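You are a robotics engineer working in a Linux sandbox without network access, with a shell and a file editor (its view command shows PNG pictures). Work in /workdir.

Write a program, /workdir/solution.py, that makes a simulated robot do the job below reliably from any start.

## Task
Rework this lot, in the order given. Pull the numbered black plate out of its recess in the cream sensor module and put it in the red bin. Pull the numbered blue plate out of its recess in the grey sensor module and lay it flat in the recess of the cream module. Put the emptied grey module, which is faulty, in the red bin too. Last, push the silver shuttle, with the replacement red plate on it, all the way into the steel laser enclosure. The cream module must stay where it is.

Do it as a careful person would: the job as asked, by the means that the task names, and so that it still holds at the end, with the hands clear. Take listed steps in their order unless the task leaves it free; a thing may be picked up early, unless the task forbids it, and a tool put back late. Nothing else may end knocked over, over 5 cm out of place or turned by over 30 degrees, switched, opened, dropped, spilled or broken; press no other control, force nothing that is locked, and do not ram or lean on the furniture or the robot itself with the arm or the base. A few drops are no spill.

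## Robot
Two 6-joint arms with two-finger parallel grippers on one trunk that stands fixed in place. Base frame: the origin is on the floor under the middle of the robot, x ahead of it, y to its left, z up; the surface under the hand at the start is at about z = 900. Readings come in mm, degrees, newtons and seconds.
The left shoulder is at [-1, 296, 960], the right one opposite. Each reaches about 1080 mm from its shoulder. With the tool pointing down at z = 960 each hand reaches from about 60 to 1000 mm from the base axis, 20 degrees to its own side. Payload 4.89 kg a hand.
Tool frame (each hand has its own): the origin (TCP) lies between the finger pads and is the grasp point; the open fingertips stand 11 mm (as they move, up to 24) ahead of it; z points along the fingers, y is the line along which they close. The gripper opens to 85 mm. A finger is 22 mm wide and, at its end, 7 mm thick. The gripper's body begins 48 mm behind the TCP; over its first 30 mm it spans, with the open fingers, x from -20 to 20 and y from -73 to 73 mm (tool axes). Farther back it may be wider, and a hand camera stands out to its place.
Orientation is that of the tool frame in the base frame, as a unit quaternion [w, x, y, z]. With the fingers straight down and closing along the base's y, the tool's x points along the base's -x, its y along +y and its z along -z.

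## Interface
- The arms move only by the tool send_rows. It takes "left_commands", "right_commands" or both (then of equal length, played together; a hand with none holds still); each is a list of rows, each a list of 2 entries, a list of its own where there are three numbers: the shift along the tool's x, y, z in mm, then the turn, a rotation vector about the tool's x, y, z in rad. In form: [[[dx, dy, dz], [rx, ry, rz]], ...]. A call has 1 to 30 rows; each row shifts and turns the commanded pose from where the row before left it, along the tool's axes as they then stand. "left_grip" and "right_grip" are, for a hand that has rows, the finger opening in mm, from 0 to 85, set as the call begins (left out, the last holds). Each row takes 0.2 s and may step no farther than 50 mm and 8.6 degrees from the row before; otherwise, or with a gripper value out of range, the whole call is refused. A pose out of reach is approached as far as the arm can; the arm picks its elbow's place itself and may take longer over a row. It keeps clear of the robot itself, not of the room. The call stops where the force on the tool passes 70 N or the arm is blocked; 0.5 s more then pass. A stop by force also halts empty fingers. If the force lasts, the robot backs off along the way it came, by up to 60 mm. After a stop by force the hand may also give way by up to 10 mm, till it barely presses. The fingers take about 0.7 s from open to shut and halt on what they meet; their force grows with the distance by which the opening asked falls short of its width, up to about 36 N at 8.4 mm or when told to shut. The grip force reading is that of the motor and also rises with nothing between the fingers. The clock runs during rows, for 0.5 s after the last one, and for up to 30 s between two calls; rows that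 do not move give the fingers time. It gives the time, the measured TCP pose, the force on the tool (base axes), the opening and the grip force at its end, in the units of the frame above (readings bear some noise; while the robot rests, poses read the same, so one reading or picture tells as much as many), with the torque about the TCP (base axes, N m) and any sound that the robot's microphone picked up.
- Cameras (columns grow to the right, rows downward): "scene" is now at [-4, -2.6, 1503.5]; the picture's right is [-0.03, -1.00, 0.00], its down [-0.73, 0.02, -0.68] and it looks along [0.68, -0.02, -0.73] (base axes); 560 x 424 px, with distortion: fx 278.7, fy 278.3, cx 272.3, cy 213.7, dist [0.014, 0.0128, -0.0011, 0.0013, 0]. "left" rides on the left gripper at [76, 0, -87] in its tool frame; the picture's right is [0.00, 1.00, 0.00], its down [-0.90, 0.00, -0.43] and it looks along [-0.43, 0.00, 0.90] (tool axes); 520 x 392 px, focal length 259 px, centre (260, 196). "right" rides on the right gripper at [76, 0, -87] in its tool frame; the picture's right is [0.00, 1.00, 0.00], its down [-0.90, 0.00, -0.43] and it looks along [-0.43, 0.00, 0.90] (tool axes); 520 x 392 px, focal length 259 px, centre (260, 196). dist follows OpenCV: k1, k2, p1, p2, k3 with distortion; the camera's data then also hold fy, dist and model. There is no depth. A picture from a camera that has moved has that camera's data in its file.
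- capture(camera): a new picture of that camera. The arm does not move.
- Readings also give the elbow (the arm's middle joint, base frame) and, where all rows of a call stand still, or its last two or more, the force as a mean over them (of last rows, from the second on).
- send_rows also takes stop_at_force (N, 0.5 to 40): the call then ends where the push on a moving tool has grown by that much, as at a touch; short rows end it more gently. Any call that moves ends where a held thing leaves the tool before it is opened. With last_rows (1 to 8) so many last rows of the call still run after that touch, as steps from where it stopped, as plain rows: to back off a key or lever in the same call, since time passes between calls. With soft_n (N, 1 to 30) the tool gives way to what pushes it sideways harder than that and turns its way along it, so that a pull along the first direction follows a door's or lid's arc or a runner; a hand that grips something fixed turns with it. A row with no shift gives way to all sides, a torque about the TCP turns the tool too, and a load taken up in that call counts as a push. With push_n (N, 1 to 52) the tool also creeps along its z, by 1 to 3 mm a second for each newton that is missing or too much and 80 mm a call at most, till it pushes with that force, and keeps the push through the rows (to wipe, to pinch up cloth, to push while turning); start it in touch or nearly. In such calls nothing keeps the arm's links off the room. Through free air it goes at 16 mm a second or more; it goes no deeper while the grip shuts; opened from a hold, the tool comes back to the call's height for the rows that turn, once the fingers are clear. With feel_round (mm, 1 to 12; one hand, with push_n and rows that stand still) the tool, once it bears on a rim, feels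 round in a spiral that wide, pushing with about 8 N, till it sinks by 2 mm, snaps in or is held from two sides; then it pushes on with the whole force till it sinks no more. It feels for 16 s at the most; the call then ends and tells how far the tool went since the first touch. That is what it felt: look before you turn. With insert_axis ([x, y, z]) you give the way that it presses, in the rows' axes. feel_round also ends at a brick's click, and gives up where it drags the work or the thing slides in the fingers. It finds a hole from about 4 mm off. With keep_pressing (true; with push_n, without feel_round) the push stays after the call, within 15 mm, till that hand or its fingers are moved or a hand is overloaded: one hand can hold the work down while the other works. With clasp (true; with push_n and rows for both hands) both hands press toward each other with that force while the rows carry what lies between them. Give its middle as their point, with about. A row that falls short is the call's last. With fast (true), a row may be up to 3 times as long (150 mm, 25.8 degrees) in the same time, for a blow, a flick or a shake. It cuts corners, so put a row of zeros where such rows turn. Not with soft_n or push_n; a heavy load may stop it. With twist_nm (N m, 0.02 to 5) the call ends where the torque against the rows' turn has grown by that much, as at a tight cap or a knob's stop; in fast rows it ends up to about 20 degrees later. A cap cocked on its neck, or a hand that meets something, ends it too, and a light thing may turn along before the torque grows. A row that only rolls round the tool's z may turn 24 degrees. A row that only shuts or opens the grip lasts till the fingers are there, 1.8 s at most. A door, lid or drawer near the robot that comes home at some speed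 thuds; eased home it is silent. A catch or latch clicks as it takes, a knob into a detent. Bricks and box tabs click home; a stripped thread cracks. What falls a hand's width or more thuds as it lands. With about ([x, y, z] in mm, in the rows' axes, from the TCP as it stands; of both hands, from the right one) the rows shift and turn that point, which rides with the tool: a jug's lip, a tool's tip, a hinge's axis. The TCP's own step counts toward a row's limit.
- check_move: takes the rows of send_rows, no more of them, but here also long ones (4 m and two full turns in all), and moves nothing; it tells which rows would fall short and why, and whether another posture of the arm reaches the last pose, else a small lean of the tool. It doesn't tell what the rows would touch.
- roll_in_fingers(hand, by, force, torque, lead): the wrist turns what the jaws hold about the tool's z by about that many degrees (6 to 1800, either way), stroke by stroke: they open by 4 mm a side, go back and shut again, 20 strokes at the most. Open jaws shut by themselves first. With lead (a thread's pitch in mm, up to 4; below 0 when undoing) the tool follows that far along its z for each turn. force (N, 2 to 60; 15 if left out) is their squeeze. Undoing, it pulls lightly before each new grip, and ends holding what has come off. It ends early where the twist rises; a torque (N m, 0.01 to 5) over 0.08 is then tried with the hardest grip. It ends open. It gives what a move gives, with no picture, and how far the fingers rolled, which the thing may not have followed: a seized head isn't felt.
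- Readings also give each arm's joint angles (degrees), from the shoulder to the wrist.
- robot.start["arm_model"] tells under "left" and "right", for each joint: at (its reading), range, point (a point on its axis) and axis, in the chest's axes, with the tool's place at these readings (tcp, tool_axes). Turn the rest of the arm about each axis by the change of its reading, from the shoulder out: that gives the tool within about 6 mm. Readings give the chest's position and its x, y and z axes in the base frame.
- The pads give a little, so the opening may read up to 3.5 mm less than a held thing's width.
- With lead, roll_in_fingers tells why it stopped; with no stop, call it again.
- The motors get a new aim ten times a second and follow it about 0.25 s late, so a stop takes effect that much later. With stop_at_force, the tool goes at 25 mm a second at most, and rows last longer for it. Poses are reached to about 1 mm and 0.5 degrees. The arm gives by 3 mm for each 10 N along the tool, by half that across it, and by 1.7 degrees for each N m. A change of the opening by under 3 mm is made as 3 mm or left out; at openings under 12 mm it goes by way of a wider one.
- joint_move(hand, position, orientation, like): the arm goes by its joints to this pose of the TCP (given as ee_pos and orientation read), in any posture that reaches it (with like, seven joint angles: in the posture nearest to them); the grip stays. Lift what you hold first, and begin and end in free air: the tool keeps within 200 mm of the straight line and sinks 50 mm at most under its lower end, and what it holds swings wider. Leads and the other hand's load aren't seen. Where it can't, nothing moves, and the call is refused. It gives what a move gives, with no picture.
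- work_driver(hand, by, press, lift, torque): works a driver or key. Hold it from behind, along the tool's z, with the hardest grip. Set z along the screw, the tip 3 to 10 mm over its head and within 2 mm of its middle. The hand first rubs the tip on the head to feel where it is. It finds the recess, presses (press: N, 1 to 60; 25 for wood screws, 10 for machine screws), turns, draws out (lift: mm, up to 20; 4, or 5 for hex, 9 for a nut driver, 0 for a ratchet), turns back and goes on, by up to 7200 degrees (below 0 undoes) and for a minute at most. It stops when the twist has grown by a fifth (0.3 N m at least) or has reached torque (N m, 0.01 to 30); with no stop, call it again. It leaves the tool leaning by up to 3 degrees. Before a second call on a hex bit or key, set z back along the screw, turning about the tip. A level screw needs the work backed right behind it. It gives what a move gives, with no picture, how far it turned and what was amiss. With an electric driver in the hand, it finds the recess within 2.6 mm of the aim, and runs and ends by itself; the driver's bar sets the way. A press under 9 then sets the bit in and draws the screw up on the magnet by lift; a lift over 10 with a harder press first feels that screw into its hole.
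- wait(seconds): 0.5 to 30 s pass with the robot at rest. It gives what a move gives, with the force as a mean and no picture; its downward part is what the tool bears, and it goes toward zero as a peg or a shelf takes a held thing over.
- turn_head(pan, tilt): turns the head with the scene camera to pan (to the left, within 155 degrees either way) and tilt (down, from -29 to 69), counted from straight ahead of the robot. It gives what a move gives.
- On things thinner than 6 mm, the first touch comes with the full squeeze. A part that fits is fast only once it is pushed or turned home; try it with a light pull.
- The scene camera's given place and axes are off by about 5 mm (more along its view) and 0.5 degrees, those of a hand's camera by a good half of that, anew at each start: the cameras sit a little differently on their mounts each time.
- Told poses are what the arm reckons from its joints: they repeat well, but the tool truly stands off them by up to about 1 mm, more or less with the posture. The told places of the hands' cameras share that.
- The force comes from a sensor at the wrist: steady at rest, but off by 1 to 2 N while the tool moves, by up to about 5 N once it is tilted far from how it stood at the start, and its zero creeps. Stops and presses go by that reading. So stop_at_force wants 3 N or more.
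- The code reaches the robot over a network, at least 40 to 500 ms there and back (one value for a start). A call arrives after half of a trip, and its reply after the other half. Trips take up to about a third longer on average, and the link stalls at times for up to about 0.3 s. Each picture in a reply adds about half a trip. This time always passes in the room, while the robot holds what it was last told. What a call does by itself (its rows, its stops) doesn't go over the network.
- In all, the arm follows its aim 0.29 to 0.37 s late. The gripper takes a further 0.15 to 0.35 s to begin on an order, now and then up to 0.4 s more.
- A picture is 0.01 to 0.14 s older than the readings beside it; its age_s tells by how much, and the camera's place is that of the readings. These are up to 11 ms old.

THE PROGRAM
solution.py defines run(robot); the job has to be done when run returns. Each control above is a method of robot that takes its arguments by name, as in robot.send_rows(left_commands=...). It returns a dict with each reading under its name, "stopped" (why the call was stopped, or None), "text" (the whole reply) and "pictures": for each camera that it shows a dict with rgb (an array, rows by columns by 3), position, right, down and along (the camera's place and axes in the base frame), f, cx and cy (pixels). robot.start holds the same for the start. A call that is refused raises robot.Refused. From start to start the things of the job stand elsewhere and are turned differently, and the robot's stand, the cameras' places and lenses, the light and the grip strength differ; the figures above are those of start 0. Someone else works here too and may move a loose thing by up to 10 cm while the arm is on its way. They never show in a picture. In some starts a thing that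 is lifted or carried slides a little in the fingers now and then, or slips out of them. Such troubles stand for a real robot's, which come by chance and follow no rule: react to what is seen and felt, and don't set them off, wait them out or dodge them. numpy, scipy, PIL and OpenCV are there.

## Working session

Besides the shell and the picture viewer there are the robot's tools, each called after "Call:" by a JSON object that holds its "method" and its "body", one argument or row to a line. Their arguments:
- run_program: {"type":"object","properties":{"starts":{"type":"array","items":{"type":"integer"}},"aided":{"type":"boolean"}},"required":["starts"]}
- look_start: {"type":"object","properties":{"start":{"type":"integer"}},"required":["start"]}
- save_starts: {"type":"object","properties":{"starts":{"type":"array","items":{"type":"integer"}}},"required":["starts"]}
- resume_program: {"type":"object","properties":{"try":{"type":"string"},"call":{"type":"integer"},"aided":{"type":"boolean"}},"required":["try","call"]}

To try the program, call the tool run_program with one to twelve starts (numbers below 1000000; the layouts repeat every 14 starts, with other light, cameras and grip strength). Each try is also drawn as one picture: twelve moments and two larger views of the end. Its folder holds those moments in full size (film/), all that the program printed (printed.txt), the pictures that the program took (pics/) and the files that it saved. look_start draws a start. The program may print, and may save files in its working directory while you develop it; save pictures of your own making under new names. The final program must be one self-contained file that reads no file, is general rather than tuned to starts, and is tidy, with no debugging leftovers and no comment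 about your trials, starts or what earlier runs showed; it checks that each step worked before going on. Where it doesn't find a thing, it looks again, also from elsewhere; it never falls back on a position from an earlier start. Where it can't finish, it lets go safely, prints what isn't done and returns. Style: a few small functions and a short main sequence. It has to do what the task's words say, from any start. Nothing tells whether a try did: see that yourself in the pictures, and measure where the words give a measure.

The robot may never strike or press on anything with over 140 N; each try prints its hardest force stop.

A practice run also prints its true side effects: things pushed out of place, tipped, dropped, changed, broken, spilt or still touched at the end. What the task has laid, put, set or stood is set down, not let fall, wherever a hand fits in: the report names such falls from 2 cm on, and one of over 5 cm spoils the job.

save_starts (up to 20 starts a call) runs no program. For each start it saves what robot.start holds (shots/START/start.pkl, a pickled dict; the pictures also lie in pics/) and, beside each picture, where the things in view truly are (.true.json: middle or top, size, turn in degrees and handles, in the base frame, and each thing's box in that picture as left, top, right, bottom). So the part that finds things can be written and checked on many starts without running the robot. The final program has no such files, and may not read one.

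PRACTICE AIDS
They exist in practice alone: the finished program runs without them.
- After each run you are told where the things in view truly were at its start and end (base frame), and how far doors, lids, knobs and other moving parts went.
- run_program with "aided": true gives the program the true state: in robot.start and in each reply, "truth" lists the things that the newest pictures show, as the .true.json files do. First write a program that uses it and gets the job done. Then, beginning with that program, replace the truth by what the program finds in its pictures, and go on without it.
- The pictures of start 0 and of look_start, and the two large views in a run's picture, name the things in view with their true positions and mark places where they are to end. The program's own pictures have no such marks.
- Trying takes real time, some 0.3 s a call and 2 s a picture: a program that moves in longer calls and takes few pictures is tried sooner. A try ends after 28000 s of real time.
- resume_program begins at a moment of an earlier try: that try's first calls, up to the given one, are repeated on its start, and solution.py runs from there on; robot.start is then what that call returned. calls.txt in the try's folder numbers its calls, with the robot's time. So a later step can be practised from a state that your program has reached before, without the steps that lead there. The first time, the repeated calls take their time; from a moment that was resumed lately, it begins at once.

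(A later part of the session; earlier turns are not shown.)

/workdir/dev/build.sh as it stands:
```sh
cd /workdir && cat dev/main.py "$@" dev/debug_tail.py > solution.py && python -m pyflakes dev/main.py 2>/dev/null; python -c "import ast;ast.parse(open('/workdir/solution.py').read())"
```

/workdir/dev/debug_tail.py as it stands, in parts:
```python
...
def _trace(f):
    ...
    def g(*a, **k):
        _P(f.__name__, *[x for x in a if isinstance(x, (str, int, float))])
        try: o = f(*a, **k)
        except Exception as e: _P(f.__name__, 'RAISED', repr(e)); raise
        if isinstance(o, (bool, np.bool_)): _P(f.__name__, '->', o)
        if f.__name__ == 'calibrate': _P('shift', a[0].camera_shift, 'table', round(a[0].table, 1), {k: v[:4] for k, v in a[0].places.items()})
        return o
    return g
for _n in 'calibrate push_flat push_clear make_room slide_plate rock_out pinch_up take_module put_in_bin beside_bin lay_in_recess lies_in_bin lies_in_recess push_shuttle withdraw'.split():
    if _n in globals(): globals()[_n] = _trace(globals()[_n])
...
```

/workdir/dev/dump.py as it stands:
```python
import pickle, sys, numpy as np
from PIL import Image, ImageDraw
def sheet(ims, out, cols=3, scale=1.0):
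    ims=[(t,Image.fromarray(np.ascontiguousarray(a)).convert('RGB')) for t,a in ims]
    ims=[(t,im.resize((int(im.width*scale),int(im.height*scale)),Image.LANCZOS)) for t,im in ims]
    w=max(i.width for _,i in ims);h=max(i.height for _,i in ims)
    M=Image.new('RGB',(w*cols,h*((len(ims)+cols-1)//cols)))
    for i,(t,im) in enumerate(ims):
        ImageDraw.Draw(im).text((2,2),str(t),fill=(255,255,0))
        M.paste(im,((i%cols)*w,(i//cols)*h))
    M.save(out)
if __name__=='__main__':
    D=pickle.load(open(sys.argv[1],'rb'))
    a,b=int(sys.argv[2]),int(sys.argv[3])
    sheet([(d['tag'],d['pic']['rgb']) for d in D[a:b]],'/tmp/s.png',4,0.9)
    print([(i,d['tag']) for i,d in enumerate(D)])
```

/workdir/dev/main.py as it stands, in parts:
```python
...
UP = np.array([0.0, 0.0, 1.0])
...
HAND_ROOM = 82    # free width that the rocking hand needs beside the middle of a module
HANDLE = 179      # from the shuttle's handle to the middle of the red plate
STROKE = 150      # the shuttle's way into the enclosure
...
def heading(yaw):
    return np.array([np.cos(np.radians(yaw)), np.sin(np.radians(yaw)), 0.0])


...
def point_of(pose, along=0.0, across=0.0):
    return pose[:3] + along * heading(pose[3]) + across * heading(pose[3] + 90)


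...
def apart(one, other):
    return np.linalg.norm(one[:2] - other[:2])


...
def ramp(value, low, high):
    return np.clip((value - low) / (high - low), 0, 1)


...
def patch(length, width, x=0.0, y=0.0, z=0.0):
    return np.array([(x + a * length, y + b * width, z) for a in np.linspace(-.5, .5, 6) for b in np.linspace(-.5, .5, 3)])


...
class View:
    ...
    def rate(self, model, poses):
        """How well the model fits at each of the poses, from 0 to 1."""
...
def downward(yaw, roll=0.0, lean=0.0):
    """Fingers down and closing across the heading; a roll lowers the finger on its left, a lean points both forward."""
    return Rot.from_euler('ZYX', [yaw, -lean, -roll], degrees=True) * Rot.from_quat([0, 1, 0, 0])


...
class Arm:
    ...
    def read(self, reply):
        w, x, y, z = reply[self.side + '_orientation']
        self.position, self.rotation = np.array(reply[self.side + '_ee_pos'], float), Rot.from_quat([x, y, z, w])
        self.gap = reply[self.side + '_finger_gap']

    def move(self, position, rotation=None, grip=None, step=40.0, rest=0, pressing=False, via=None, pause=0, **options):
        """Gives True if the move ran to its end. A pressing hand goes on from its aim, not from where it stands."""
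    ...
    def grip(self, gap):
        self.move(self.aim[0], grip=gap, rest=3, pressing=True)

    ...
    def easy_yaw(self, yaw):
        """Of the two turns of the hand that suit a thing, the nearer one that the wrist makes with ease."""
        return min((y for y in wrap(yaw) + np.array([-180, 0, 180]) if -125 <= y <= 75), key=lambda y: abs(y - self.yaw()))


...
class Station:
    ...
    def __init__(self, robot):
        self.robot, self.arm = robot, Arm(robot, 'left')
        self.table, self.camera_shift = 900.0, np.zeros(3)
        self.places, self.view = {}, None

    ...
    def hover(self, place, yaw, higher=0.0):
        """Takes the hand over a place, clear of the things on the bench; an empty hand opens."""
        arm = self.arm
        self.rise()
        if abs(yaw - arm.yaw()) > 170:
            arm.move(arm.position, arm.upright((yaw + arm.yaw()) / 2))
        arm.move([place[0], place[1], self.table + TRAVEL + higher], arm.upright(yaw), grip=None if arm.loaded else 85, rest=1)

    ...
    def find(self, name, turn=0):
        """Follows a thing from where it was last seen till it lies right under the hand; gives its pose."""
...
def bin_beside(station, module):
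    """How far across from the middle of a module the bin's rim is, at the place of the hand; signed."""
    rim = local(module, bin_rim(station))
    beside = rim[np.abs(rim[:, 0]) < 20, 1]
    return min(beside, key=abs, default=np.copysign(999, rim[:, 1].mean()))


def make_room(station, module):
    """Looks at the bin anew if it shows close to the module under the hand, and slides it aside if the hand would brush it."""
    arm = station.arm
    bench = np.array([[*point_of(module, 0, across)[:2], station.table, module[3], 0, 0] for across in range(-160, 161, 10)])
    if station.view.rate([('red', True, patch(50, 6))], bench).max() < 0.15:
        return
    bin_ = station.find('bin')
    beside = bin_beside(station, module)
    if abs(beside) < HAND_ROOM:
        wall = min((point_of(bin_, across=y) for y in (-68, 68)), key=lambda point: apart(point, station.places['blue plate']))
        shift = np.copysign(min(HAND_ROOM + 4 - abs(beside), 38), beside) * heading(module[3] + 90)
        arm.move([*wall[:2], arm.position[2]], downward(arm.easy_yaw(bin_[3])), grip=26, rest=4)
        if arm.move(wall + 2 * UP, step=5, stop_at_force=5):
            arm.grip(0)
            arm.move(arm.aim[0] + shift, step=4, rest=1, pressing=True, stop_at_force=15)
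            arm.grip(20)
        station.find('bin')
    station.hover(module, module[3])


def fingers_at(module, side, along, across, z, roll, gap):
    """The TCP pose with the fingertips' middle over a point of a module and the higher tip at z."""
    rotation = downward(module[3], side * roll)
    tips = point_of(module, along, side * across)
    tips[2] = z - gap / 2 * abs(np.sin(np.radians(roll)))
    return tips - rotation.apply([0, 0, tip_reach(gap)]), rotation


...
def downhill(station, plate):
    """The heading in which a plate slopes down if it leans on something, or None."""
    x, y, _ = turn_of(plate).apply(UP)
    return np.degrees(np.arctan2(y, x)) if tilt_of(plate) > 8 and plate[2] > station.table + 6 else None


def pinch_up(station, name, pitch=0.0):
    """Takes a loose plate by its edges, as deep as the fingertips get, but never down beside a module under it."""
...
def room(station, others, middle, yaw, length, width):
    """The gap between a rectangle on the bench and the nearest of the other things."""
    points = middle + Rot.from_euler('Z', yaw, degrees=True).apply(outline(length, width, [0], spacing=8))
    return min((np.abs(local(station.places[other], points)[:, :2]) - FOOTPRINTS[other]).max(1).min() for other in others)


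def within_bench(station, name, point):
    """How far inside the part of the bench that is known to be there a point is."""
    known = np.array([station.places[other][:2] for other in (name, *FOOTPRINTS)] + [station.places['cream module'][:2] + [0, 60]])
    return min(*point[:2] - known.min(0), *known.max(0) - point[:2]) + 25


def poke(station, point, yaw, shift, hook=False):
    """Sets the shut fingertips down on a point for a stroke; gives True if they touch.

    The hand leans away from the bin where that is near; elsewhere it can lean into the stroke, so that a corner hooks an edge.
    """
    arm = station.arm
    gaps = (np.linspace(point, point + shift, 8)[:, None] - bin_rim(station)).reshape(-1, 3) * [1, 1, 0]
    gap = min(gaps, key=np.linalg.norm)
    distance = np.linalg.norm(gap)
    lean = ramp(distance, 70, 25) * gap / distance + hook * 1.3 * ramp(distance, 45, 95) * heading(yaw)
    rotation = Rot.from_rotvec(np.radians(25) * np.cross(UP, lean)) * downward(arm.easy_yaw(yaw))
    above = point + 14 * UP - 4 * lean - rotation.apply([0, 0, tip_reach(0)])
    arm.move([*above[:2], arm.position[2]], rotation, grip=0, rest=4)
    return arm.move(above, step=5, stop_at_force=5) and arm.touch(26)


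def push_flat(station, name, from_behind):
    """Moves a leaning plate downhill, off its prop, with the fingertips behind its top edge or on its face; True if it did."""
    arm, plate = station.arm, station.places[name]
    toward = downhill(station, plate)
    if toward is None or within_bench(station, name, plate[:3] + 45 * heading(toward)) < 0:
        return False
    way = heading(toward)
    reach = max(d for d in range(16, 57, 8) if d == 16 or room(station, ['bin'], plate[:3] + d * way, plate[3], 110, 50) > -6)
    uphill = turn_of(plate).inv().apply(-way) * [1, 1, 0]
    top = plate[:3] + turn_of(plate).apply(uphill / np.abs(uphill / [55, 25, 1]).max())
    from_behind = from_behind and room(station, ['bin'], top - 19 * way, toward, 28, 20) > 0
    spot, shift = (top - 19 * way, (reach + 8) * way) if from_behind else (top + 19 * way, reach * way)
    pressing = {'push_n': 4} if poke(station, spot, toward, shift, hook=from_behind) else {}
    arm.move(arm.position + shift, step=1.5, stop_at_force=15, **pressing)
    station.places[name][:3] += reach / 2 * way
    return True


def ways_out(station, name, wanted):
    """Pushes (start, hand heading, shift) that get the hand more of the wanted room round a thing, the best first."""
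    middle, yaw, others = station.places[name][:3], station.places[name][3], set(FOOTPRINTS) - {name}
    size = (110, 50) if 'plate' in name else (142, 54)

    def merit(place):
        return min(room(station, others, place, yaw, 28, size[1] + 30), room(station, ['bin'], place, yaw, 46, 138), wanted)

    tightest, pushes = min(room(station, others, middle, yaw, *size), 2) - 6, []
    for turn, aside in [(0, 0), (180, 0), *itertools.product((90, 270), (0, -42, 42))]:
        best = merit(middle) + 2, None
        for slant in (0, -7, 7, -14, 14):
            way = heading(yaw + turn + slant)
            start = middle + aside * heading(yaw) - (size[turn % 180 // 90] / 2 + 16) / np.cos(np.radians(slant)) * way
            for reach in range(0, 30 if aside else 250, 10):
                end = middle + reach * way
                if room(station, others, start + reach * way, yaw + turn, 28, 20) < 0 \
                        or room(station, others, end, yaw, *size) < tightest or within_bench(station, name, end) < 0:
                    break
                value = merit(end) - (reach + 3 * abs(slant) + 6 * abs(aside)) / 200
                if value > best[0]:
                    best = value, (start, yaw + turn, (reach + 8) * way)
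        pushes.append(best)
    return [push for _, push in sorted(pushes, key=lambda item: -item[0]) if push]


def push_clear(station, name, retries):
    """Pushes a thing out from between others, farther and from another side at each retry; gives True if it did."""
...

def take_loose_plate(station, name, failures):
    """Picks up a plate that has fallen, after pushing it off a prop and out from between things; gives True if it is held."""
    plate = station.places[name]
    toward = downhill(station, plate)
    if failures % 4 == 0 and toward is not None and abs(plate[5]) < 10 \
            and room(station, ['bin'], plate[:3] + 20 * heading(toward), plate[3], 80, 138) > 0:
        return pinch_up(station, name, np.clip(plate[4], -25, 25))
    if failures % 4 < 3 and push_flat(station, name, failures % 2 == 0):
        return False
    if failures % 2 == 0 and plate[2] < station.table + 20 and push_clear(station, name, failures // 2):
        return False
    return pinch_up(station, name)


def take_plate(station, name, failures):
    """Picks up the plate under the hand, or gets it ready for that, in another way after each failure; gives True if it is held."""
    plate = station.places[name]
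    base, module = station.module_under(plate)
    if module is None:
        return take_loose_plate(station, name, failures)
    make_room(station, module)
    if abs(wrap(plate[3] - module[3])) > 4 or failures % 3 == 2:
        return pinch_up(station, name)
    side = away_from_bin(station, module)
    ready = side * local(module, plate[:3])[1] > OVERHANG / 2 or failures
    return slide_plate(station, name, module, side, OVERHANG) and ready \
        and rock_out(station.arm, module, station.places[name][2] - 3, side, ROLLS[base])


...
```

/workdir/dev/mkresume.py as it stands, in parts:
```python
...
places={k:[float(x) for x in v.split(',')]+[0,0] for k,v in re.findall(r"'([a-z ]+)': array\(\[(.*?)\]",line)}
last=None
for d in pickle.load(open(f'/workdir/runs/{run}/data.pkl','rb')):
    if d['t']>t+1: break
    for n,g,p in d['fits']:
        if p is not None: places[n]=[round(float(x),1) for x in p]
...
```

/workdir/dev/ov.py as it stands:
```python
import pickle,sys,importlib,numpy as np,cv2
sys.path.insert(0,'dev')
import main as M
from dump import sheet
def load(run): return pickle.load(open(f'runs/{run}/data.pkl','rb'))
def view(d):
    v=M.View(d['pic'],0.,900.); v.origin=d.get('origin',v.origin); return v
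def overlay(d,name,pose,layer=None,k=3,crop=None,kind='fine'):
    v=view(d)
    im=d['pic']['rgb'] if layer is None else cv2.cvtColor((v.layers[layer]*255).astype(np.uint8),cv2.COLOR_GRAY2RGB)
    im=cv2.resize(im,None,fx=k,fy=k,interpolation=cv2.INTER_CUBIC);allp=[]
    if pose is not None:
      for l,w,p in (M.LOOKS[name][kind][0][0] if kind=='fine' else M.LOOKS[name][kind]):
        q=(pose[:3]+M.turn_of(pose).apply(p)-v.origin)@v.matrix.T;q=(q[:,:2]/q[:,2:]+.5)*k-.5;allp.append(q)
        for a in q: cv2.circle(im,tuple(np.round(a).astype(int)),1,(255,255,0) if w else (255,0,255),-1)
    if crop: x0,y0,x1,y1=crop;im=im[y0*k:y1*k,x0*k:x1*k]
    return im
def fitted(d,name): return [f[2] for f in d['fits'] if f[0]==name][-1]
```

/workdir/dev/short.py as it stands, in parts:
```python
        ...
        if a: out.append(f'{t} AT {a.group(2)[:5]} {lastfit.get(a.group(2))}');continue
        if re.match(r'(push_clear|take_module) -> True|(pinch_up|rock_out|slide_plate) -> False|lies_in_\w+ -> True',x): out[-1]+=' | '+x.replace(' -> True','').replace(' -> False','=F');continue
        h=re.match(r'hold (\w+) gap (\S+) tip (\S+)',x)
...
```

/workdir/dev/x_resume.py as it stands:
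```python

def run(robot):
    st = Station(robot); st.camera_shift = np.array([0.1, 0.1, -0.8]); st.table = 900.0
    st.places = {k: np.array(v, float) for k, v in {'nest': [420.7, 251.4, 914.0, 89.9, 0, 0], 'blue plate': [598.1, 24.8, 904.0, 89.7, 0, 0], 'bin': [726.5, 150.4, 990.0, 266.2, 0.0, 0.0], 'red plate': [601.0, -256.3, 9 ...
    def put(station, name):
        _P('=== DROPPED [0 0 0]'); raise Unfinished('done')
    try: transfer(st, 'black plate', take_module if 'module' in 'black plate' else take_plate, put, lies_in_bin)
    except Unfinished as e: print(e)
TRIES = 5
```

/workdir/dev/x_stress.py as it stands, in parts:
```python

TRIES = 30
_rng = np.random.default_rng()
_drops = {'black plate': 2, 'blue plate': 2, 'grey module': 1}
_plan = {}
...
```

```bash
cd /workdir && python - <<'E'
s=open('dev/main.py').read()
def rep(a,b):
    global s
    assert s.count(a)==1,(s.count(a),a)
    s=s.replace(a,b)
rep('''    lean = ramp(distance, 70, 25) * gap / distance + hook * 1.3 * ramp(distance, 45, 95) * heading(yaw)
''','''    lean = ramp(distance, 70, 25) * gap / distance
    if hook:
        lean += (1.3 * ramp(distance, 30, 75) - lean @ heading(yaw)) * heading(yaw)
''')
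rep("for turn, aside in [(0, 0), (180, 0), *itertools.product((90, 270), (0, -42, 42))]:","for turn, aside in [*itertools.product((0, 180), (0, -9, 9)), *itertools.product((90, 270), (0, -42, 42))]:")
rep("start = middle + aside * heading(yaw) - ","start = middle + aside * heading(yaw + turn + 90) - ")
rep("range(0, 30 if aside else 250, 10)","range(0, 250 if abs(aside) < 10 else 30, 10)")
a=s.index('def take_loose_plate'); b=s.index('def take_plate')
s=s[:a]+'''def take_loose_plate(station, name, failures):
    """Picks up a plate that has fallen, after pushing it off a prop and out from between things; gives True if it is held."""
    plate = station.places[name]
    toward = downhill(station, plate)
    if toward is None:
        pushed = failures % 2 == 0 and plate[2] < station.table + 20 and push_clear(station, name, failures // 2)
    elif failures % 4 == 0 and abs(plate[5]) < 10 and room(station, ['bin'], plate[:3] + 20 * heading(toward), plate[3], 80, 138) > 0:
        return pinch_up(station, name, np.clip(plate[4], -25, 25))
    else:
        pushed = failures % 4 < 2 and push_flat(station, name, toward, failures % 4 == 0 or abs(plate[5]) < 10) \\
            or failures % 4 < 3 and push_clear(station, name, failures // 4)
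    return not pushed and pinch_up(station, name)


'''+s[b:]
rep('''def push_flat(station, name, from_behind):''','''def push_flat(station, name, toward, from_behind):''')
rep('''    arm, plate = station.arm, station.places[name]
    toward = downhill(station, plate)
    if toward is None or within_bench(station, name, plate[:3] + 45 * heading(toward)) < 0:
        return False
    way = heading(toward)
''','''    arm, plate, way = station.arm, station.places[name], heading(toward)
    if within_bench(station, name, plate[:3] + 45 * way) < 0:
        return False
''')
open('dev/main.py','w').write(s)
t=open('dev/short.py').read()
t=t.replace("""push_flat \\w+ plate (True|False)$""","""push_flat \\w+ plate .*(True|False)$""")
open('dev/short.py','w').write(t)
t=open('dev/debug_tail.py').read()
t=t.replace("isinstance(x, (str, int, float))","isinstance(x, (str, int, float, np.bool_))")
open('dev/debug_tail.py','w').write(t)
E
python dev/mkresume.py 036_start147 103 'black plate' 9; sh dev/build.sh dev/x_resume.py
```

```text
call 63
```

Call:
{"method": "resume_program", "body": {
  "try": "036_start147",
  "call": 63,
  "aided": true
}}

```text
start 147: the program ran to its end; ended at 297 s after 85 calls; force stops 0; side effects: none; picture: runs/038_start147/film.png
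truly, at the start (base frame, mm): marked plate middle [475.0, 301.0, 923.0], turned -90.0 degrees; reject bin middle [702.0, 280.0, 945.0], turned 167.0 degrees; marked plate middle [640.0, 80.0, 925.0], turned -90.0 degrees; recess of the cream module top [475.0, 301.0, 922.0], turned -90.0 degrees; sensor module middle [640.0, 80.0, 913.0], turned -90.0 degrees; marking shuttle middle [661.0, -184.0, 948.0], slid to 150.0 (shut 0.0, open 150.0); sensor module middle [475.0, 301.0, 911.0], turned -90.0 degrees; right lid screw of the cream module middle [475.0, 237.0, 928.0], turned to 0.0 degrees (shut 0.0, open 1800.0); left lid screw of the cream module middle [475.0, 365.0, 928.0], turned to 0.0 degrees (shut 0.0, open 1800.0); laser shutter middle [664.0, -281.0, 1098.0], slid to 99.2 (shut 0.0, open 100.0); blank plate middle [660.0, -220.0, 955.0], turned -90.0 degrees
truly, at the end (base frame, mm): marked plate middle [535.0, 216.0, 907.0], turned -104.0 degrees; reject bin middle [645.0, 282.0, 945.0], turned 169.0 degrees; marked plate middle [640.0, 80.0, 925.0], turned -90.0 degrees; recess of the cream module top [476.0, 302.0, 922.0], turned -89.0 degrees; sensor module middle [640.0, 80.0, 913.0], turned -90.0 degrees; marking shuttle middle [661.0, -184.0, 948.0], slid to 150.0 (shut 0.0, open 150.0); sensor module middle [476.0, 302.0, 911.0], turned -89.0 degrees; right lid screw of the cream module middle [477.0, 238.0, 928.0], turned to 0.0 degrees (shut 0.0, open 1800.0); left lid screw of the grey module middle [640.0, 144.0, 930.0], turned to 0.0 degrees (shut 0.0, open 1800.0); electric screwdriver middle [925.0, 31.0, 1102.0], turned -90.0 degrees; blank plate middle [660.0, -220.0, 955.0], turned -90.0 degrees
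truly, parts that move: marking shuttle slides from 0 (shut) to 150 (open) mm: 150 at the start, 150 to 150 on the way, 150 at the end; right lid screw of the cream module turns from 0 (shut) to 1800 (open) degrees: 0 at the start, 0 to 0 on the way, 0 at the end; left lid screw of the cream module turns from 0 (shut) to 1800 (open) degrees: 0 at the start, 0 to 0 on the way, 0 at the end; laser shutter slides from 0 (shut) to 100 (open) mm: 99.2 at the start, 99.2 to 99.2 on the way, 99.2 at the end; right lid screw of the grey module turns from 0 (shut) to 1800 (open) degrees: 0 at the start, 0 to 0 on the way, 0 at the end; left lid screw of the grey module turns from 0 (shut) to 1800 (open) degrees: 0 at the start, 0 to 0 on the way, 0 at the end
the black plate could not be put in its place
```

```bash
cd /workdir && python dev/short.py 038_start147; grep -E "stop" runs/038_start147/log.txt | cut -c1-150; cat > /tmp/v.py <<'E'
import sys; sys.path.insert(0,'dev')
from ov import *
ims=[]
for a in sys.argv[1:]:
    run,n=a.split('#'); d=load(run)[int(n)]
    im=d['pic']['rgb'].copy(); cv2.putText(im,a,(5,20),0,.7,(255,255,0),2); ims.append(im)
while len(ims)%3: ims.append(ims[0]*0)
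cv2.imwrite('pics/v.png',np.vstack([np.hstack(ims[i:i+3]) for i in range(0,len(ims),3)])[:,:,::-1])
E
```

```text
## 038_start147
105 BIN 639,286,255
107 AT black #1 [532, 289, 912, 90, -1, 22] s0.51 T21 | edge
130 AT black #3 [544, 288, 910, 78, 0, 19] s0.56 T18 | edge
153 AT black #5 [544, 288, 911, 78, 0, 20] s0.50 T19 | face
176 AT black #7 [545, 287, 910, 79, -1, 19] s0.53 T18 | push_clear
197 BIN 643,284,257
199 AT black #9 [533, 216, 910, 76, -1, 17] s0.58 T17 | edge
221 AT black #11 [533, 216, 910, 76, -1, 18] s0.49 T17 | face
245 AT black #13 [534, 216, 911, 76, -1, 18] s0.47 T16 | push_clear
263 AT black #15 [536, 216, 908, 75, 0, 13] s0.53 T12 | pinch_up=F
274 AT black #17 [535, 216, 907, 75, 0, 12] s0.51 T12 | edge
297 AT black #19 [535, 216, 908, 75, 0, 13] s0.53 T12
 119.3     stop touch  [493.7 291.3 948.4] gap 0.0 F [0.1, 0.8, 0.6]
 142.3     stop touch  [504.6 295.9 946.1] gap 0.0 F [0.5, 0.3, 1.1]
 166.4     stop touch  [533.0 290.7 939.5] gap 0.0 F [-0.4, -0.2, 0.0]
 188.3     stop touch  [544.3 360.0 924.0] gap 0.0 F [0.8, -0.8, 1.0]
 193.6     stop touch  [538.3 282.4 924.6] gap 0.0 F [2.2, 2.8, -0.4]
 210.4     stop touch  [493.9 226.5 949.5] gap 0.0 F [1.2, -0.8, 0.5]
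 234.4     stop touch  [522.2 218.3 939.8] gap 0.0 F [1.1, -0.3, 1.2]
 255.6     stop touch  [527.1 290.7 928.6] gap 0.0 F [1.4, -0.7, 0.6]
 258.0     stop touch  [527.6 284.4 930.1] gap 0.0 F [1.2, 3.2, 0.1]
 269.4     stop touch  [ 535.1  213.2 1011.1] gap 58.0 F [-0.2, 0.2, 0.2]
 285.6     stop touch  [495.6 225.5 949.2] gap 0.0 F [1.0, -1.0, 0.7]
```

```bash
cd /workdir && python - <<'E'
s=open('dev/main.py').read()
def rep(a,b):
    global s
    assert s.count(a)==1,(s.count(a),a)
    s=s.replace(a,b)
a=s.index('def make_room'); b=s.index('def fingers_at')
s=s[:a]+'''def slide_bin(station, module, wanted):
    """Slides the bin aside by its wall, within its leeway, if it is nearer to a module than wanted; gives True if it did."""
    arm, bin_, beside = station.arm, station.places['bin'], bin_beside(station, module)
    way = min(wanted + 4 - abs(beside), station.bin_leeway)
    if way <= 4:
        return False
    wall = min((point_of(bin_, across=y) for y in (-68, 68)), key=lambda point: apart(point, station.places['grey module']))
    arm.move([*wall[:2], arm.position[2]], downward(arm.easy_yaw(bin_[3])), grip=26, rest=4)
    station.bin_leeway -= way
    if arm.move(wall + 2 * UP, step=5, stop_at_force=5):
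        arm.grip(0)
        arm.move(arm.aim[0] + np.copysign(way, beside) * heading(module[3] + 90), step=4, rest=1, pressing=True, stop_at_force=15)
        arm.grip(20)
    station.find('bin')
    return True


def make_room(station, module):
    """Looks at the bin anew if it shows close to the module under the hand, and slides it aside if the hand would brush it."""
    bench = np.array([[*point_of(module, 0, across)[:2], station.table, module[3], 0, 0] for across in range(-160, 161, 10)])
    if station.view.rate([('red', True, patch(50, 6))], bench).max() > 0.15:
        station.find('bin')
        slide_bin(station, module, HAND_ROOM)
        station.hover(module, module[3])


'''+s[b:]
rep("self.places, self.view = {}, None","self.places, self.view, self.bin_leeway = {}, None, BIN_LEEWAY")
rep("HANDLE = 179 ","BIN_LEEWAY = 40   # how far the bin may be slid out of the hand's way, in all\nHANDLE = 179 ")
rep('''    toward = downhill(station, plate)
    if toward is None:
        pushed =''','''    toward = downhill(station, plate)
    wedged = all(room(station, [other], plate[:3], plate[3], 110, 50) < 20 for other in ('bin', 'cream module'))
    if wedged and slide_bin(station, np.append(plate[:3], station.places['cream module'][3]), HAND_ROOM):
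        return False
    if toward is None:
        pushed =''')
open('dev/main.py','w').write(s)
t=open('dev/debug_tail.py').read()
t=t.replace("make_room slide_plate","make_room slide_bin slide_plate")
open('dev/debug_tail.py','w').write(t)
t=open('dev/short.py').read()
t=t.replace("r'(push_clear|take_module) -> True","r'(push_clear|take_module|slide_bin) -> True")
open('dev/short.py','w').write(t)
E
python dev/mkresume.py 036_start147 103 'black plate' 12; sh dev/build.sh dev/x_resume.py
```

```text
call 63
```

Call:
{"method": "resume_program", "body": {
  "try": "036_start147",
  "call": 63,
  "aided": true
}}

```text
start 147: the program ran to its end; ended at 206 s after 46 calls; force stops 0; side effects: marked is still touched; picture: runs/039_start147/film.png
truly, at the start (base frame, mm): marked plate middle [475.0, 301.0, 923.0], turned -90.0 degrees; reject bin middle [702.0, 280.0, 945.0], turned 167.0 degrees; marked plate middle [640.0, 80.0, 925.0], turned -90.0 degrees; recess of the cream module top [475.0, 301.0, 922.0], turned -90.0 degrees; sensor module middle [640.0, 80.0, 913.0], turned -90.0 degrees; marking shuttle middle [661.0, -184.0, 948.0], slid to 150.0 (shut 0.0, open 150.0); sensor module middle [475.0, 301.0, 911.0], turned -90.0 degrees; right lid screw of the cream module middle [475.0, 237.0, 928.0], turned to 0.0 degrees (shut 0.0, open 1800.0); left lid screw of the cream module middle [475.0, 365.0, 928.0], turned to 0.0 degrees (shut 0.0, open 1800.0); laser shutter middle [664.0, -281.0, 1098.0], slid to 99.2 (shut 0.0, open 100.0); blank plate middle [660.0, -220.0, 955.0], turned -90.0 degrees
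truly, at the end (base frame, mm): marked plate middle [548.0, 118.0, 929.0], turned -88.0 degrees; reject bin middle [677.0, 285.0, 945.0], turned 166.0 degrees; marked plate middle [640.0, 80.0, 925.0], turned -90.0 degrees; recess of the cream module top [475.0, 301.0, 922.0], turned -90.0 degrees; sensor module middle [640.0, 80.0, 913.0], turned -90.0 degrees; marking shuttle middle [661.0, -184.0, 948.0], slid to 150.0 (shut 0.0, open 150.0); sensor module middle [475.0, 301.0, 911.0], turned -90.0 degrees; left lid screw of the grey module middle [640.0, 144.0, 930.0], turned to 0.0 degrees (shut 0.0, open 1800.0); blank plate middle [660.0, -220.0, 955.0], turned -90.0 degrees; laser shutter middle [664.0, -281.0, 1098.0], slid to 99.2 (shut 0.0, open 100.0); electric screwdriver middle [925.0, 31.0, 1102.0], turned -90.0 degrees
truly, parts that move: marking shuttle slides from 0 (shut) to 150 (open) mm: 150 at the start, 150 to 150 on the way, 150 at the end; right lid screw of the cream module turns from 0 (shut) to 1800 (open) degrees: 0 at the start, 0 to 0 on the way, 0 at the end; left lid screw of the cream module turns from 0 (shut) to 1800 (open) degrees: 0 at the start, 0 to 0 on the way, 0 at the end; laser shutter slides from 0 (shut) to 100 (open) mm: 99.2 at the start, 99.2 to 99.2 on the way, 99.2 at the end; right lid screw of the grey module turns from 0 (shut) to 1800 (open) degrees: 0 at the start, 0 to 0 on the way, 0 at the end; left lid screw of the grey module turns from 0 (shut) to 1800 (open) degrees: 0 at the start, 0 to 0 on the way, 0 at the end
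done
```

```bash
cd /workdir && sed -i "s/^TRIES = 30/TRIES = 36/; s/{'black plate': 2, 'blue plate': 2, 'grey module': 1}/{'black plate': 3, 'blue plate': 3, 'grey module': 2}/" dev/x_stress.py && sh dev/build.sh dev/x_stress.py
```

```text
(no output)
```

Call:
{"method": "run_program", "body": {
  "starts": [152,154,161,162,163,167],
  "aided": true
}}

```text
start 152: the program ran to its end; ended at 593 s after 303 calls; force stops 0; side effects: marked doesn't lie flat; picture: runs/040_start152/film.png
truly, at the start (base frame, mm): marked plate middle [475.0, 251.0, 923.0], turned -90.0 degrees; reject bin middle [752.0, 286.0, 945.0], turned 133.0 degrees; marked plate middle [640.0, 30.0, 925.0], turned -90.0 degrees; recess of the cream module top [475.0, 251.0, 922.0], turned -90.0 degrees; sensor module middle [640.0, 30.0, 913.0], turned -90.0 degrees; marking shuttle middle [661.0, -234.0, 948.0], slid to 150.0 (shut 0.0, open 150.0); sensor module middle [475.0, 251.0, 911.0], turned -90.0 degrees; laser shutter middle [664.0, -331.0, 1098.0], slid to 99.2 (shut 0.0, open 100.0); right lid screw of the cream module middle [475.0, 187.0, 928.0], turned to 0.0 degrees (shut 0.0, open 1800.0); blank plate middle [660.0, -270.0, 955.0], turned -90.0 degrees
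truly, at the end (base frame, mm): marked plate middle [757.0, 223.0, 905.0], turned -46.0 degrees; reject bin middle [758.0, 225.0, 945.0], turned 134.0 degrees; marked plate middle [530.0, 214.0, 911.0], turned -92.0 degrees; recess of the cream module top [475.0, 251.0, 922.0], turned -90.0 degrees; sensor module middle [639.0, 30.0, 913.0], turned -90.0 degrees; marking shuttle middle [661.0, -234.0, 948.0], slid to 150.0 (shut 0.0, open 150.0); sensor module middle [475.0, 251.0, 911.0], turned -90.0 degrees; right lid screw of the cream module middle [475.0, 187.0, 928.0], turned to 0.0 degrees (shut 0.0, open 1800.0); left lid screw of the grey module middle [639.0, 94.0, 930.0], turned to 0.0 degrees (shut 0.0, open 1800.0); left lid screw of the cream module middle [475.0, 315.0, 928.0], turned to 0.0 degrees (shut 0.0, open 1800.0); right lid screw of the grey module middle [639.0, -34.0, 930.0], turned to 0.0 degrees (shut 0.0, open 1800.0)
truly, parts that move: marking shuttle slides from 0 (shut) to 150 (open) mm: 150 at the start, 150 to 150 on the way, 150 at the end; laser shutter slides from 0 (shut) to 100 (open) mm: 99.2 at the start, 99.2 to 99.2 on the way, 99.2 at the end; right lid screw of the cream module turns from 0 (shut) to 1800 (open) degrees: 0 at the start, 0 to 0 on the way, 0 at the end; left lid screw of the cream module turns from 0 (shut) to 1800 (open) degrees: 0 at the start, 0 to 0 on the way, 0 at the end; left lid screw of the grey module turns from 0 (shut) to 1800 (open) degrees: 0 at the start, 0 to 0 on the way, 0 at the end; right lid screw of the grey module turns from 0 (shut) to 1800 (open) degrees: 0 at the start, 0 to 0 on the way, 0 at the end
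Stopped: the blue plate was not found. Not done: blue plate into the cream module; grey module into the bin; shuttle into the enclosure.

start 154: the program ran to its end; ended at 804 s after 397 calls; force stops 0; side effects: none; picture: runs/040_start154/film.png
truly, at the start (base frame, mm): marked plate middle [425.0, 201.0, 923.0], turned -90.0 degrees; reject bin middle [748.0, 214.0, 945.0], turned -176.0 degrees; marked plate middle [590.0, -20.0, 925.0], turned -90.0 degrees; recess of the cream module top [425.0, 201.0, 922.0], turned -90.0 degrees; sensor module middle [590.0, -20.0, 913.0], turned -90.0 degrees; marking shuttle middle [611.0, -284.0, 948.0], slid to 150.0 (shut 0.0, open 150.0); sensor module middle [425.0, 201.0, 911.0], turned -90.0 degrees; laser shutter middle [614.0, -381.0, 1098.0], slid to 99.2 (shut 0.0, open 100.0); right lid screw of the cream module middle [425.0, 137.0, 928.0], turned to 0.0 degrees (shut 0.0, open 1800.0); blank plate middle [610.0, -320.0, 955.0], turned -90.0 degrees
truly, at the end (base frame, mm): marked plate middle [750.0, 215.0, 905.0], turned 5.0 degrees; reject bin middle [750.0, 214.0, 945.0], turned -175.0 degrees; marked plate middle [425.0, 201.0, 923.0], turned -90.0 degrees; recess of the cream module top [425.0, 203.0, 922.0], turned -89.0 degrees; sensor module middle [750.0, 214.0, 920.0], turned -85.0 degrees; marking shuttle middle [611.0, -284.0, 948.0], slid to 150.0 (shut 0.0, open 150.0); sensor module middle [425.0, 203.0, 911.0], turned -89.0 degrees; right lid screw of the grey module middle [755.0, 150.0, 937.0], turned to 0.0 degrees (shut 0.0, open 1800.0); laser shutter middle [614.0, -381.0, 1098.0], slid to 99.2 (shut 0.0, open 100.0); left lid screw of the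 grey module middle [745.0, 277.0, 937.0], turned to 0.0 degrees (shut 0.0, open 1800.0)
truly, parts that move: marking shuttle slides from 0 (shut) to 150 (open) mm: 150 at the start, 150 to 150 on the way, 150 at the end; laser shutter slides from 0 (shut) to 100 (open) mm: 99.2 at the start, 99.2 to 99.2 on the way, 99.2 at the end; right lid screw of the cream module turns from 0 (shut) to 1800 (open) degrees: 0 at the start, 0 to 0 on the way, 0 at the end; left lid screw of the cream module turns from 0 (shut) to 1800 (open) degrees: 0 at the start, 0 to 0 on the way, 0 at the end; left lid screw of the grey module turns from 0 (shut) to 1800 (open) degrees: 0 at the start, 0 to 0 on the way, 0 at the end; right lid screw of the grey module turns from 0 (shut) to 1800 (open) degrees: 0 at the start, 0 to 0 on the way, 0 at the end

start 161: the program ran to its end; ended at 931 s after 556 calls; force stops 0; side effects: none; picture: runs/040_start161/film.png
truly, at the start (base frame, mm): marked plate middle [475.0, 301.0, 923.0], turned -90.0 degrees; reject bin middle [702.0, 280.0, 945.0], turned 167.0 degrees; marked plate middle [640.0, 80.0, 925.0], turned -90.0 degrees; recess of the cream module top [475.0, 301.0, 922.0], turned -90.0 degrees; sensor module middle [640.0, 80.0, 913.0], turned -90.0 degrees; marking shuttle middle [661.0, -184.0, 948.0], slid to 150.0 (shut 0.0, open 150.0); sensor module middle [475.0, 301.0, 911.0], turned -90.0 degrees; laser shutter middle [664.0, -281.0, 1098.0], slid to 99.2 (shut 0.0, open 100.0); right lid screw of the cream module middle [475.0, 237.0, 928.0], turned to 0.0 degrees (shut 0.0, open 1800.0); blank plate middle [660.0, -220.0, 955.0], turned -90.0 degrees
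truly, at the end (base frame, mm): marked plate middle [731.0, 274.0, 905.0], turned 167.0 degrees; reject bin middle [731.0, 273.0, 945.0], turned 167.0 degrees; marked plate middle [474.0, 303.0, 923.0], turned -90.0 degrees; recess of the cream module top [476.0, 302.0, 922.0], turned -90.0 degrees; sensor module middle [640.0, 80.0, 913.0], turned -90.0 degrees; marking shuttle middle [661.0, -184.0, 948.0], slid to 150.0 (shut 0.0, open 150.0); sensor module middle [476.0, 302.0, 911.0], turned -90.0 degrees; right lid screw of the cream module middle [476.0, 238.0, 928.0], turned to 0.0 degrees (shut 0.0, open 1800.0); left lid screw of the grey module middle [640.0, 144.0, 930.0], turned to 0.0 degrees (shut 0.0, open 1800.0); right lid screw of the grey module middle [640.0, 16.0, 930.0], turned to 0.0 degrees (shut 0.0, open 1800.0); laser shutter middle [664.0, -281.0, 1098.0], slid to 99.2 (shut 0.0, open 100.0)
truly, parts that move: marking shuttle slides from 0 (shut) to 150 (open) mm: 150 at the start, 150 to 150 on the way, 150 at the end; laser shutter slides from 0 (shut) to 100 (open) mm: 99.2 at the start, 99.2 to 99.2 on the way, 99.2 at the end; right lid screw of the cream module turns from 0 (shut) to 1800 (open) degrees: 0 at the start, 0 to 0 on the way, 0 at the end; left lid screw of the cream module turns from 0 (shut) to 1800 (open) degrees: 0 at the start, 0 to 0 on the way, 0 at the end; left lid screw of the grey module turns from 0 (shut) to 1800 (open) degrees: 0 at the start, 0 to 0 on the way, 0 at the end; right lid screw of the grey module turns from 0 (shut) to 1800 (open) degrees: 0 at the start, 0 to 0 on the way, 0 at the end
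Stopped: the blue plate was not found. Not done: blue plate into the cream module; grey module into the bin; shuttle into the enclosure.

start 162: the program ran to its end; ended at 894 s after 422 calls; force stops 0; side effects: marked was dropped, not set down; picture: runs/040_start162/film.png
truly, at the start (base frame, mm): marked plate middle [425.0, 251.0, 923.0], turned -90.0 degrees; reject bin middle [619.0, 240.0, 945.0], turned -41.0 degrees; marked plate middle [590.0, 30.0, 925.0], turned -90.0 degrees; recess of the cream module top [425.0, 251.0, 922.0], turned -90.0 degrees; sensor module middle [590.0, 30.0, 913.0], turned -90.0 degrees; marking shuttle middle [611.0, -234.0, 948.0], slid to 150.0 (shut 0.0, open 150.0); sensor module middle [425.0, 251.0, 911.0], turned -90.0 degrees; right lid screw of the cream module middle [425.0, 187.0, 928.0], turned to 0.0 degrees (shut 0.0, open 1800.0); left lid screw of the cream module middle [425.0, 315.0, 928.0], turned to 0.0 degrees (shut 0.0, open 1800.0); laser shutter middle [614.0, -331.0, 1098.0], slid to 99.2 (shut 0.0, open 100.0); right lid screw of the grey module middle [590.0, -34.0, 930.0], turned to 0.0 degrees (shut 0.0, open 1800.0); electric screwdriver middle [875.0, -19.0, 1102.0], turned -90.0 degrees; blank plate middle [610.0, -270.0, 955.0], turned -90.0 degrees
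truly, at the end (base frame, mm): marked plate middle [656.0, 236.0, 905.0], turned -36.0 degrees; reject bin middle [658.0, 236.0, 945.0], turned -36.0 degrees; marked plate middle [424.0, 252.0, 923.0], turned -90.0 degrees; recess of the cream module top [426.0, 252.0, 922.0], turned -90.0 degrees; sensor module middle [657.0, 236.0, 920.0], turned 55.0 degrees; marking shuttle middle [611.0, -234.0, 948.0], slid to 150.0 (shut 0.0, open 150.0); sensor module middle [426.0, 252.0, 911.0], turned -90.0 degrees; left lid screw of the grey module middle [621.0, 183.0, 937.0], turned to 0.0 degrees (shut 0.0, open 1800.0); right lid screw of the grey module middle [694.0, 288.0, 937.0], turned to 0.0 degrees (shut 0.0, open 1800.0); laser shutter middle [614.0, -331.0, 1098.0], slid to 99.2 (shut 0.0, open 100.0); electric screwdriver middle [875.0, -19.0, 1102.0], turned -90.0 degrees
truly, parts that move: marking shuttle slides from 0 (shut) to 150 (open) mm: 150 at the start, 150 to 150 on the way, 150 at the end; right lid screw of the cream module turns from 0 (shut) to 1800 (open) degrees: 0 at the start, 0 to 0.2 on the way, 0.2 at the end; left lid screw of the cream module turns from 0 (shut) to 1800 (open) degrees: 0 at the start, 0 to 0 on the way, 0 at the end; laser shutter slides from 0 (shut) to 100 (open) mm: 99.2 at the start, 99.2 to 99.2 on the way, 99.2 at the end; right lid screw of the grey module turns from 0 (shut) to 1800 (open) degrees: 0 at the start, 0 to 0 on the way, 0 at the end; left lid screw of the grey module turns from 0 (shut) to 1800 (open) degrees: 0 at the start, 0 to 0 on the way, 0 at the end

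start 163: the program ran to its end; ended at 983 s after 515 calls; force stops 0; side effects: none; picture: runs/040_start163/film.png
truly, at the start (base frame, mm): marked plate middle [425.0, 251.0, 923.0], turned -90.0 degrees; reject bin middle [633.0, 259.0, 945.0], turned -103.0 degrees; marked plate middle [590.0, 30.0, 925.0], turned -90.0 degrees; recess of the cream module top [425.0, 251.0, 922.0], turned -90.0 degrees; sensor module middle [590.0, 30.0, 913.0], turned -90.0 degrees; marking shuttle middle [611.0, -234.0, 948.0], slid to 150.0 (shut 0.0, open 150.0); sensor module middle [425.0, 251.0, 911.0], turned -90.0 degrees; right lid screw of the cream module middle [425.0, 187.0, 928.0], turned to 0.0 degrees (shut 0.0, open 1800.0); left lid screw of the cream module middle [425.0, 315.0, 928.0], turned to 0.0 degrees (shut 0.0, open 1800.0); laser shutter middle [614.0, -331.0, 1098.0], slid to 99.2 (shut 0.0, open 100.0); right lid screw of the grey module middle [590.0, -34.0, 930.0], turned to 0.0 degrees (shut 0.0, open 1800.0); blank plate middle [610.0, -270.0, 955.0], turned -90.0 degrees; blue slotted tray middle [597.0, 567.0, 930.0], turned -90.0 degrees
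truly, at the end (base frame, mm): marked plate middle [647.0, 259.0, 905.0], turned -108.0 degrees; reject bin middle [674.0, 259.0, 945.0], turned -103.0 degrees; marked plate middle [424.0, 253.0, 923.0], turned -90.0 degrees; recess of the cream module top [426.0, 253.0, 922.0], turned -89.0 degrees; sensor module middle [674.0, 259.0, 920.0], turned -12.0 degrees; marking shuttle middle [611.0, -234.0, 948.0], slid to 150.0 (shut 0.0, open 150.0); sensor module middle [426.0, 253.0, 911.0], turned -89.0 degrees; left lid screw of the grey module middle [612.0, 272.0, 939.0], turned to 0.0 degrees (shut 0.0, open 1800.0); right lid screw of the grey module middle [737.0, 245.0, 934.0], turned to 0.0 degrees (shut 0.0, open 1800.0); laser shutter middle [614.0, -331.0, 1098.0], slid to 99.2 (shut 0.0, open 100.0); electric screwdriver middle [875.0, -19.0, 1102.0], turned -90.0 degrees
truly, parts that move: marking shuttle slides from 0 (shut) to 150 (open) mm: 150 at the start, 150 to 150 on the way, 150 at the end; right lid screw of the cream module turns from 0 (shut) to 1800 (open) degrees: 0 at the start, 0 to 0 on the way, 0 at the end; left lid screw of the cream module turns from 0 (shut) to 1800 (open) degrees: 0 at the start, 0 to 0 on the way, 0 at the end; laser shutter slides from 0 (shut) to 100 (open) mm: 99.2 at the start, 99.2 to 99.2 on the way, 99.2 at the end; right lid screw of the grey module turns from 0 (shut) to 1800 (open) degrees: 0 at the start, 0 to 0 on the way, 0 at the end; left lid screw of the grey module turns from 0 (shut) to 1800 (open) degrees: 0 at the start, 0 to 0 on the way, 0 at the end

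start 167: the program ran to its end; ended at 541 s after 261 calls; force stops 0; side effects: none; picture: runs/040_start167/film.png
truly, at the start (base frame, mm): marked plate middle [475.0, 251.0, 923.0], turned -90.0 degrees; reject bin middle [641.0, 247.0, 945.0], turned 71.0 degrees; marked plate middle [640.0, 30.0, 925.0], turned -90.0 degrees; recess of the cream module top [475.0, 251.0, 922.0], turned -90.0 degrees; sensor module middle [640.0, 30.0, 913.0], turned -90.0 degrees; marking shuttle middle [661.0, -234.0, 948.0], slid to 150.0 (shut 0.0, open 150.0); sensor module middle [475.0, 251.0, 911.0], turned -90.0 degrees; left lid screw of the cream module middle [475.0, 315.0, 928.0], turned to 0.0 degrees (shut 0.0, open 1800.0); right lid screw of the cream module middle [475.0, 187.0, 928.0], turned to 0.0 degrees (shut 0.0, open 1800.0); laser shutter middle [664.0, -331.0, 1098.0], slid to 99.2 (shut 0.0, open 100.0); blue slotted tray middle [647.0, 567.0, 930.0], turned -90.0 degrees
truly, at the end (base frame, mm): marked plate middle [682.0, 244.0, 905.0], turned -107.0 degrees; reject bin middle [682.0, 237.0, 945.0], turned 73.0 degrees; marked plate middle [640.0, 30.0, 925.0], turned -90.0 degrees; recess of the cream module top [475.0, 251.0, 922.0], turned -90.0 degrees; sensor module middle [640.0, 30.0, 913.0], turned -90.0 degrees; marking shuttle middle [661.0, -234.0, 948.0], slid to 150.0 (shut 0.0, open 150.0); sensor module middle [475.0, 251.0, 911.0], turned -90.0 degrees; right lid screw of the cream module middle [475.0, 187.0, 928.0], turned to 0.0 degrees (shut 0.0, open 1800.0); left lid screw of the grey module middle [640.0, 94.0, 930.0], turned to 0.0 degrees (shut 0.0, open 1800.0); left lid screw of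 the cream module middle [476.0, 315.0, 928.0], turned to 0.1 degrees (shut 0.0, open 1800.0)
truly, parts that move: marking shuttle slides from 0 (shut) to 150 (open) mm: 150 at the start, 150 to 150 on the way, 150 at the end; left lid screw of the cream module turns from 0 (shut) to 1800 (open) degrees: 0 at the start, 0 to 0.1 on the way, 0.1 at the end; right lid screw of the cream module turns from 0 (shut) to 1800 (open) degrees: 0 at the start, 0 to 0 on the way, 0 at the end; laser shutter slides from 0 (shut) to 100 (open) mm: 99.2 at the start, 99.2 to 99.2 on the way, 99.2 at the end; right lid screw of the grey module turns from 0 (shut) to 1800 (open) degrees: 0 at the start, 0 to 0 on the way, 0 at the end; left lid screw of the grey module turns from 0 (shut) to 1800 (open) degrees: 0 at the start, 0 to 0 on the way, 0 at the end
Stopped: the black plate meets something on its way into the bin. Not done: black plate into the bin; blue plate into the cream module; grey module into the bin; shuttle into the enclosure.
```

```bash
cd /workdir && S(){ python dev/short.py $1 | sed 's/ AT black/ K/; s/ AT blue / B/; s/ AT grey / G/; s/push_clear/push/; s/pinch_up/pinch/' | cut -c1-170; }; S 040_start152 | tail -9; S 040_start161 | tail -16; S 040_start167; S 040_start162 | tail -14
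```

```text
338 K #39 [629, 306, 901, 36] s0.64 | h50.0 | foot 1.0
377 K #42 [756, 223, 905, -46] s0.54 | lies_in_bin
389 B #45 [640, 29, 926, 90] s0.70
412 B #49 [632, 30, 926, -90] s0.67 | h49.5 | SLIP [638 29 961]
441 B #52 [638, 30, 926, -91] s0.71
465 B #56 [631, 30, 927, -91] s0.70 | h49.5 | DROP [510 201 973]
502 B #60 [565, 190, 900, 71] s0.96 T180 | h50.0 | DROP [514 223 974]
539 B #63 [528, 214, 912, -92, 0, -19] s0.84 T158 | edge
589 withdraw
402 B #53 [537, 267, 911, 84, 0, 19] s0.51 T19 | edge
430 BIN 730,271,257
441 B #57 [547, 266, 903, 90] s0.52 | push
470 B #59 [547, 114, 903, 90] s0.59 | h49.9 | DROP [491 257 974]
502 B #62 [536, 264, 910, 91, 1, 18] s0.51 T19 | edge
534 B #65 [547, 264, 904, 90] s0.56 | push
561 B #67 [547, 112, 903, 90] s0.57 | h49.9 | DROP [507 216 974]
592 B #70 [562, 213, 903, 81] s0.96 T180 | push
614 B #72 [570, 264, 903, 80] s0.96 T180 | h49.9
644 BIN 732,275,257
647 B #75 [476, 300, 922, -90] s0.74 T180 | slide_plate=F | slide_plate=F
715 B #86 [471, 302, 927, -90] s0.74 T180 | slide_plate=F | slide_plate=F
790 B #97 [470, 302, 925, -90] s0.74 T180 | slide_plate=F | slide_plate=F
865 B #108 [471, 303, 926, -90] s0.74 T180 | slide_plate=F
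926 lies_in_recess RAISED Unfinished('the blue plate was not found')
926 withdraw
## 040_start167
35 BIN 639,247,161
38 K #5 [474, 250, 924, 90] s0.67
57 BIN 667,246,161 | slide_bin
81 K #12 [466, 252, 925, -90] s0.72 | h49.9 | DROP [481 267 972]
117 K #16 [480, 267, 929, -101, 5, -1] s0.65 T5 | h49.9 | foot 0.85 | DROP [509 316 1033]
154 K #20 [521, 310, 918, -97, 0, -40] s0.45 T40 | edge
178 K #22 [538, 310, 911, -96, 1, -20] s0.53 T18
196 BIN 677,245,162 | slide_bin
201 K #25 [538, 310, 911, -96, 0, -19] s0.53 T18 | face
224 K #27 [546, 309, 907, -90, 0, -11] s0.59 T10 | edge
246 K #29 [546, 309, 902, -90] s0.61 | pinch=F
260 K #31 [546, 309, 902, -90] s0.56 | push
282 K #33 [547, 329, 901, -90] s0.61 | push
304 K #35 [550, 352, 901, -92] s0.63 | push
325 K #37 [553, 370, 901, -91] s0.56 | push
341 K #39 [553, 370, 901, -91] s0.58 | h49.9 | DROP [567 369 1045]
385 K #46 [604, 404, 919, 76, 17, 9] s0.51 T45 ERR[2, 19, -22] | pitched | pinch=F
408 K #49 [600, 384, 940, 72, -41, 10] s0.55 T40 | edge
429 K #51 [599, 378, 941, 73, -40, 12] s0.46 T40 | edge
448 BIN 679,239,163
452 K #53 [593, 374, 939, 80, -44, 0] s0.55 T42 | edge
472 K #55 [593, 375, 939, 80, -45, -1] s0.56 T42 | edge
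492 K #57 [593, 374, 939, 80, -45, 0] s0.55 T42 | h49.9 | foot 0.88
533 put_in_bin RAISED Unfinished('the black plate meets something on its way into the bin')
533 withdraw
614 B #69 [495, 173, 903, 82] s0.55 | push
640 B #71 [493, 164, 903, 82] s0.50 | push
666 B #73 [494, 164, 903, 82] s0.49 | h49.9 | DROP [431 241 1044]
700 B #76 [482, 244, 911, 90, 0, 20] s0.43 T20 | edge
722 BIN 656,235,54
727 B #78 [496, 244, 903, 90] s0.48 | push
760 B #80 [497, 73, 903, 90] s0.54 | h49.9
799 B #83 [424, 252, 924, -90] s0.51 | lies_in_recess
816 G #86 [590, 31, 929, -91] s0.71 | h53.9 | take_module | DROP [566 65 984]
839 G #89 [566, 65, 929, -45] s0.71 | h53.9 | take_module | foot 1.0 | DROP [551 111 1044]
863 G #94 [528, 110, 928, 28] s0.63 | h53.9 | take_module | foot 0.99
890 G #98 [656, 235, 936, 55] s0.72 | lies_in_bin
890 push_shuttle
890 withdraw
```

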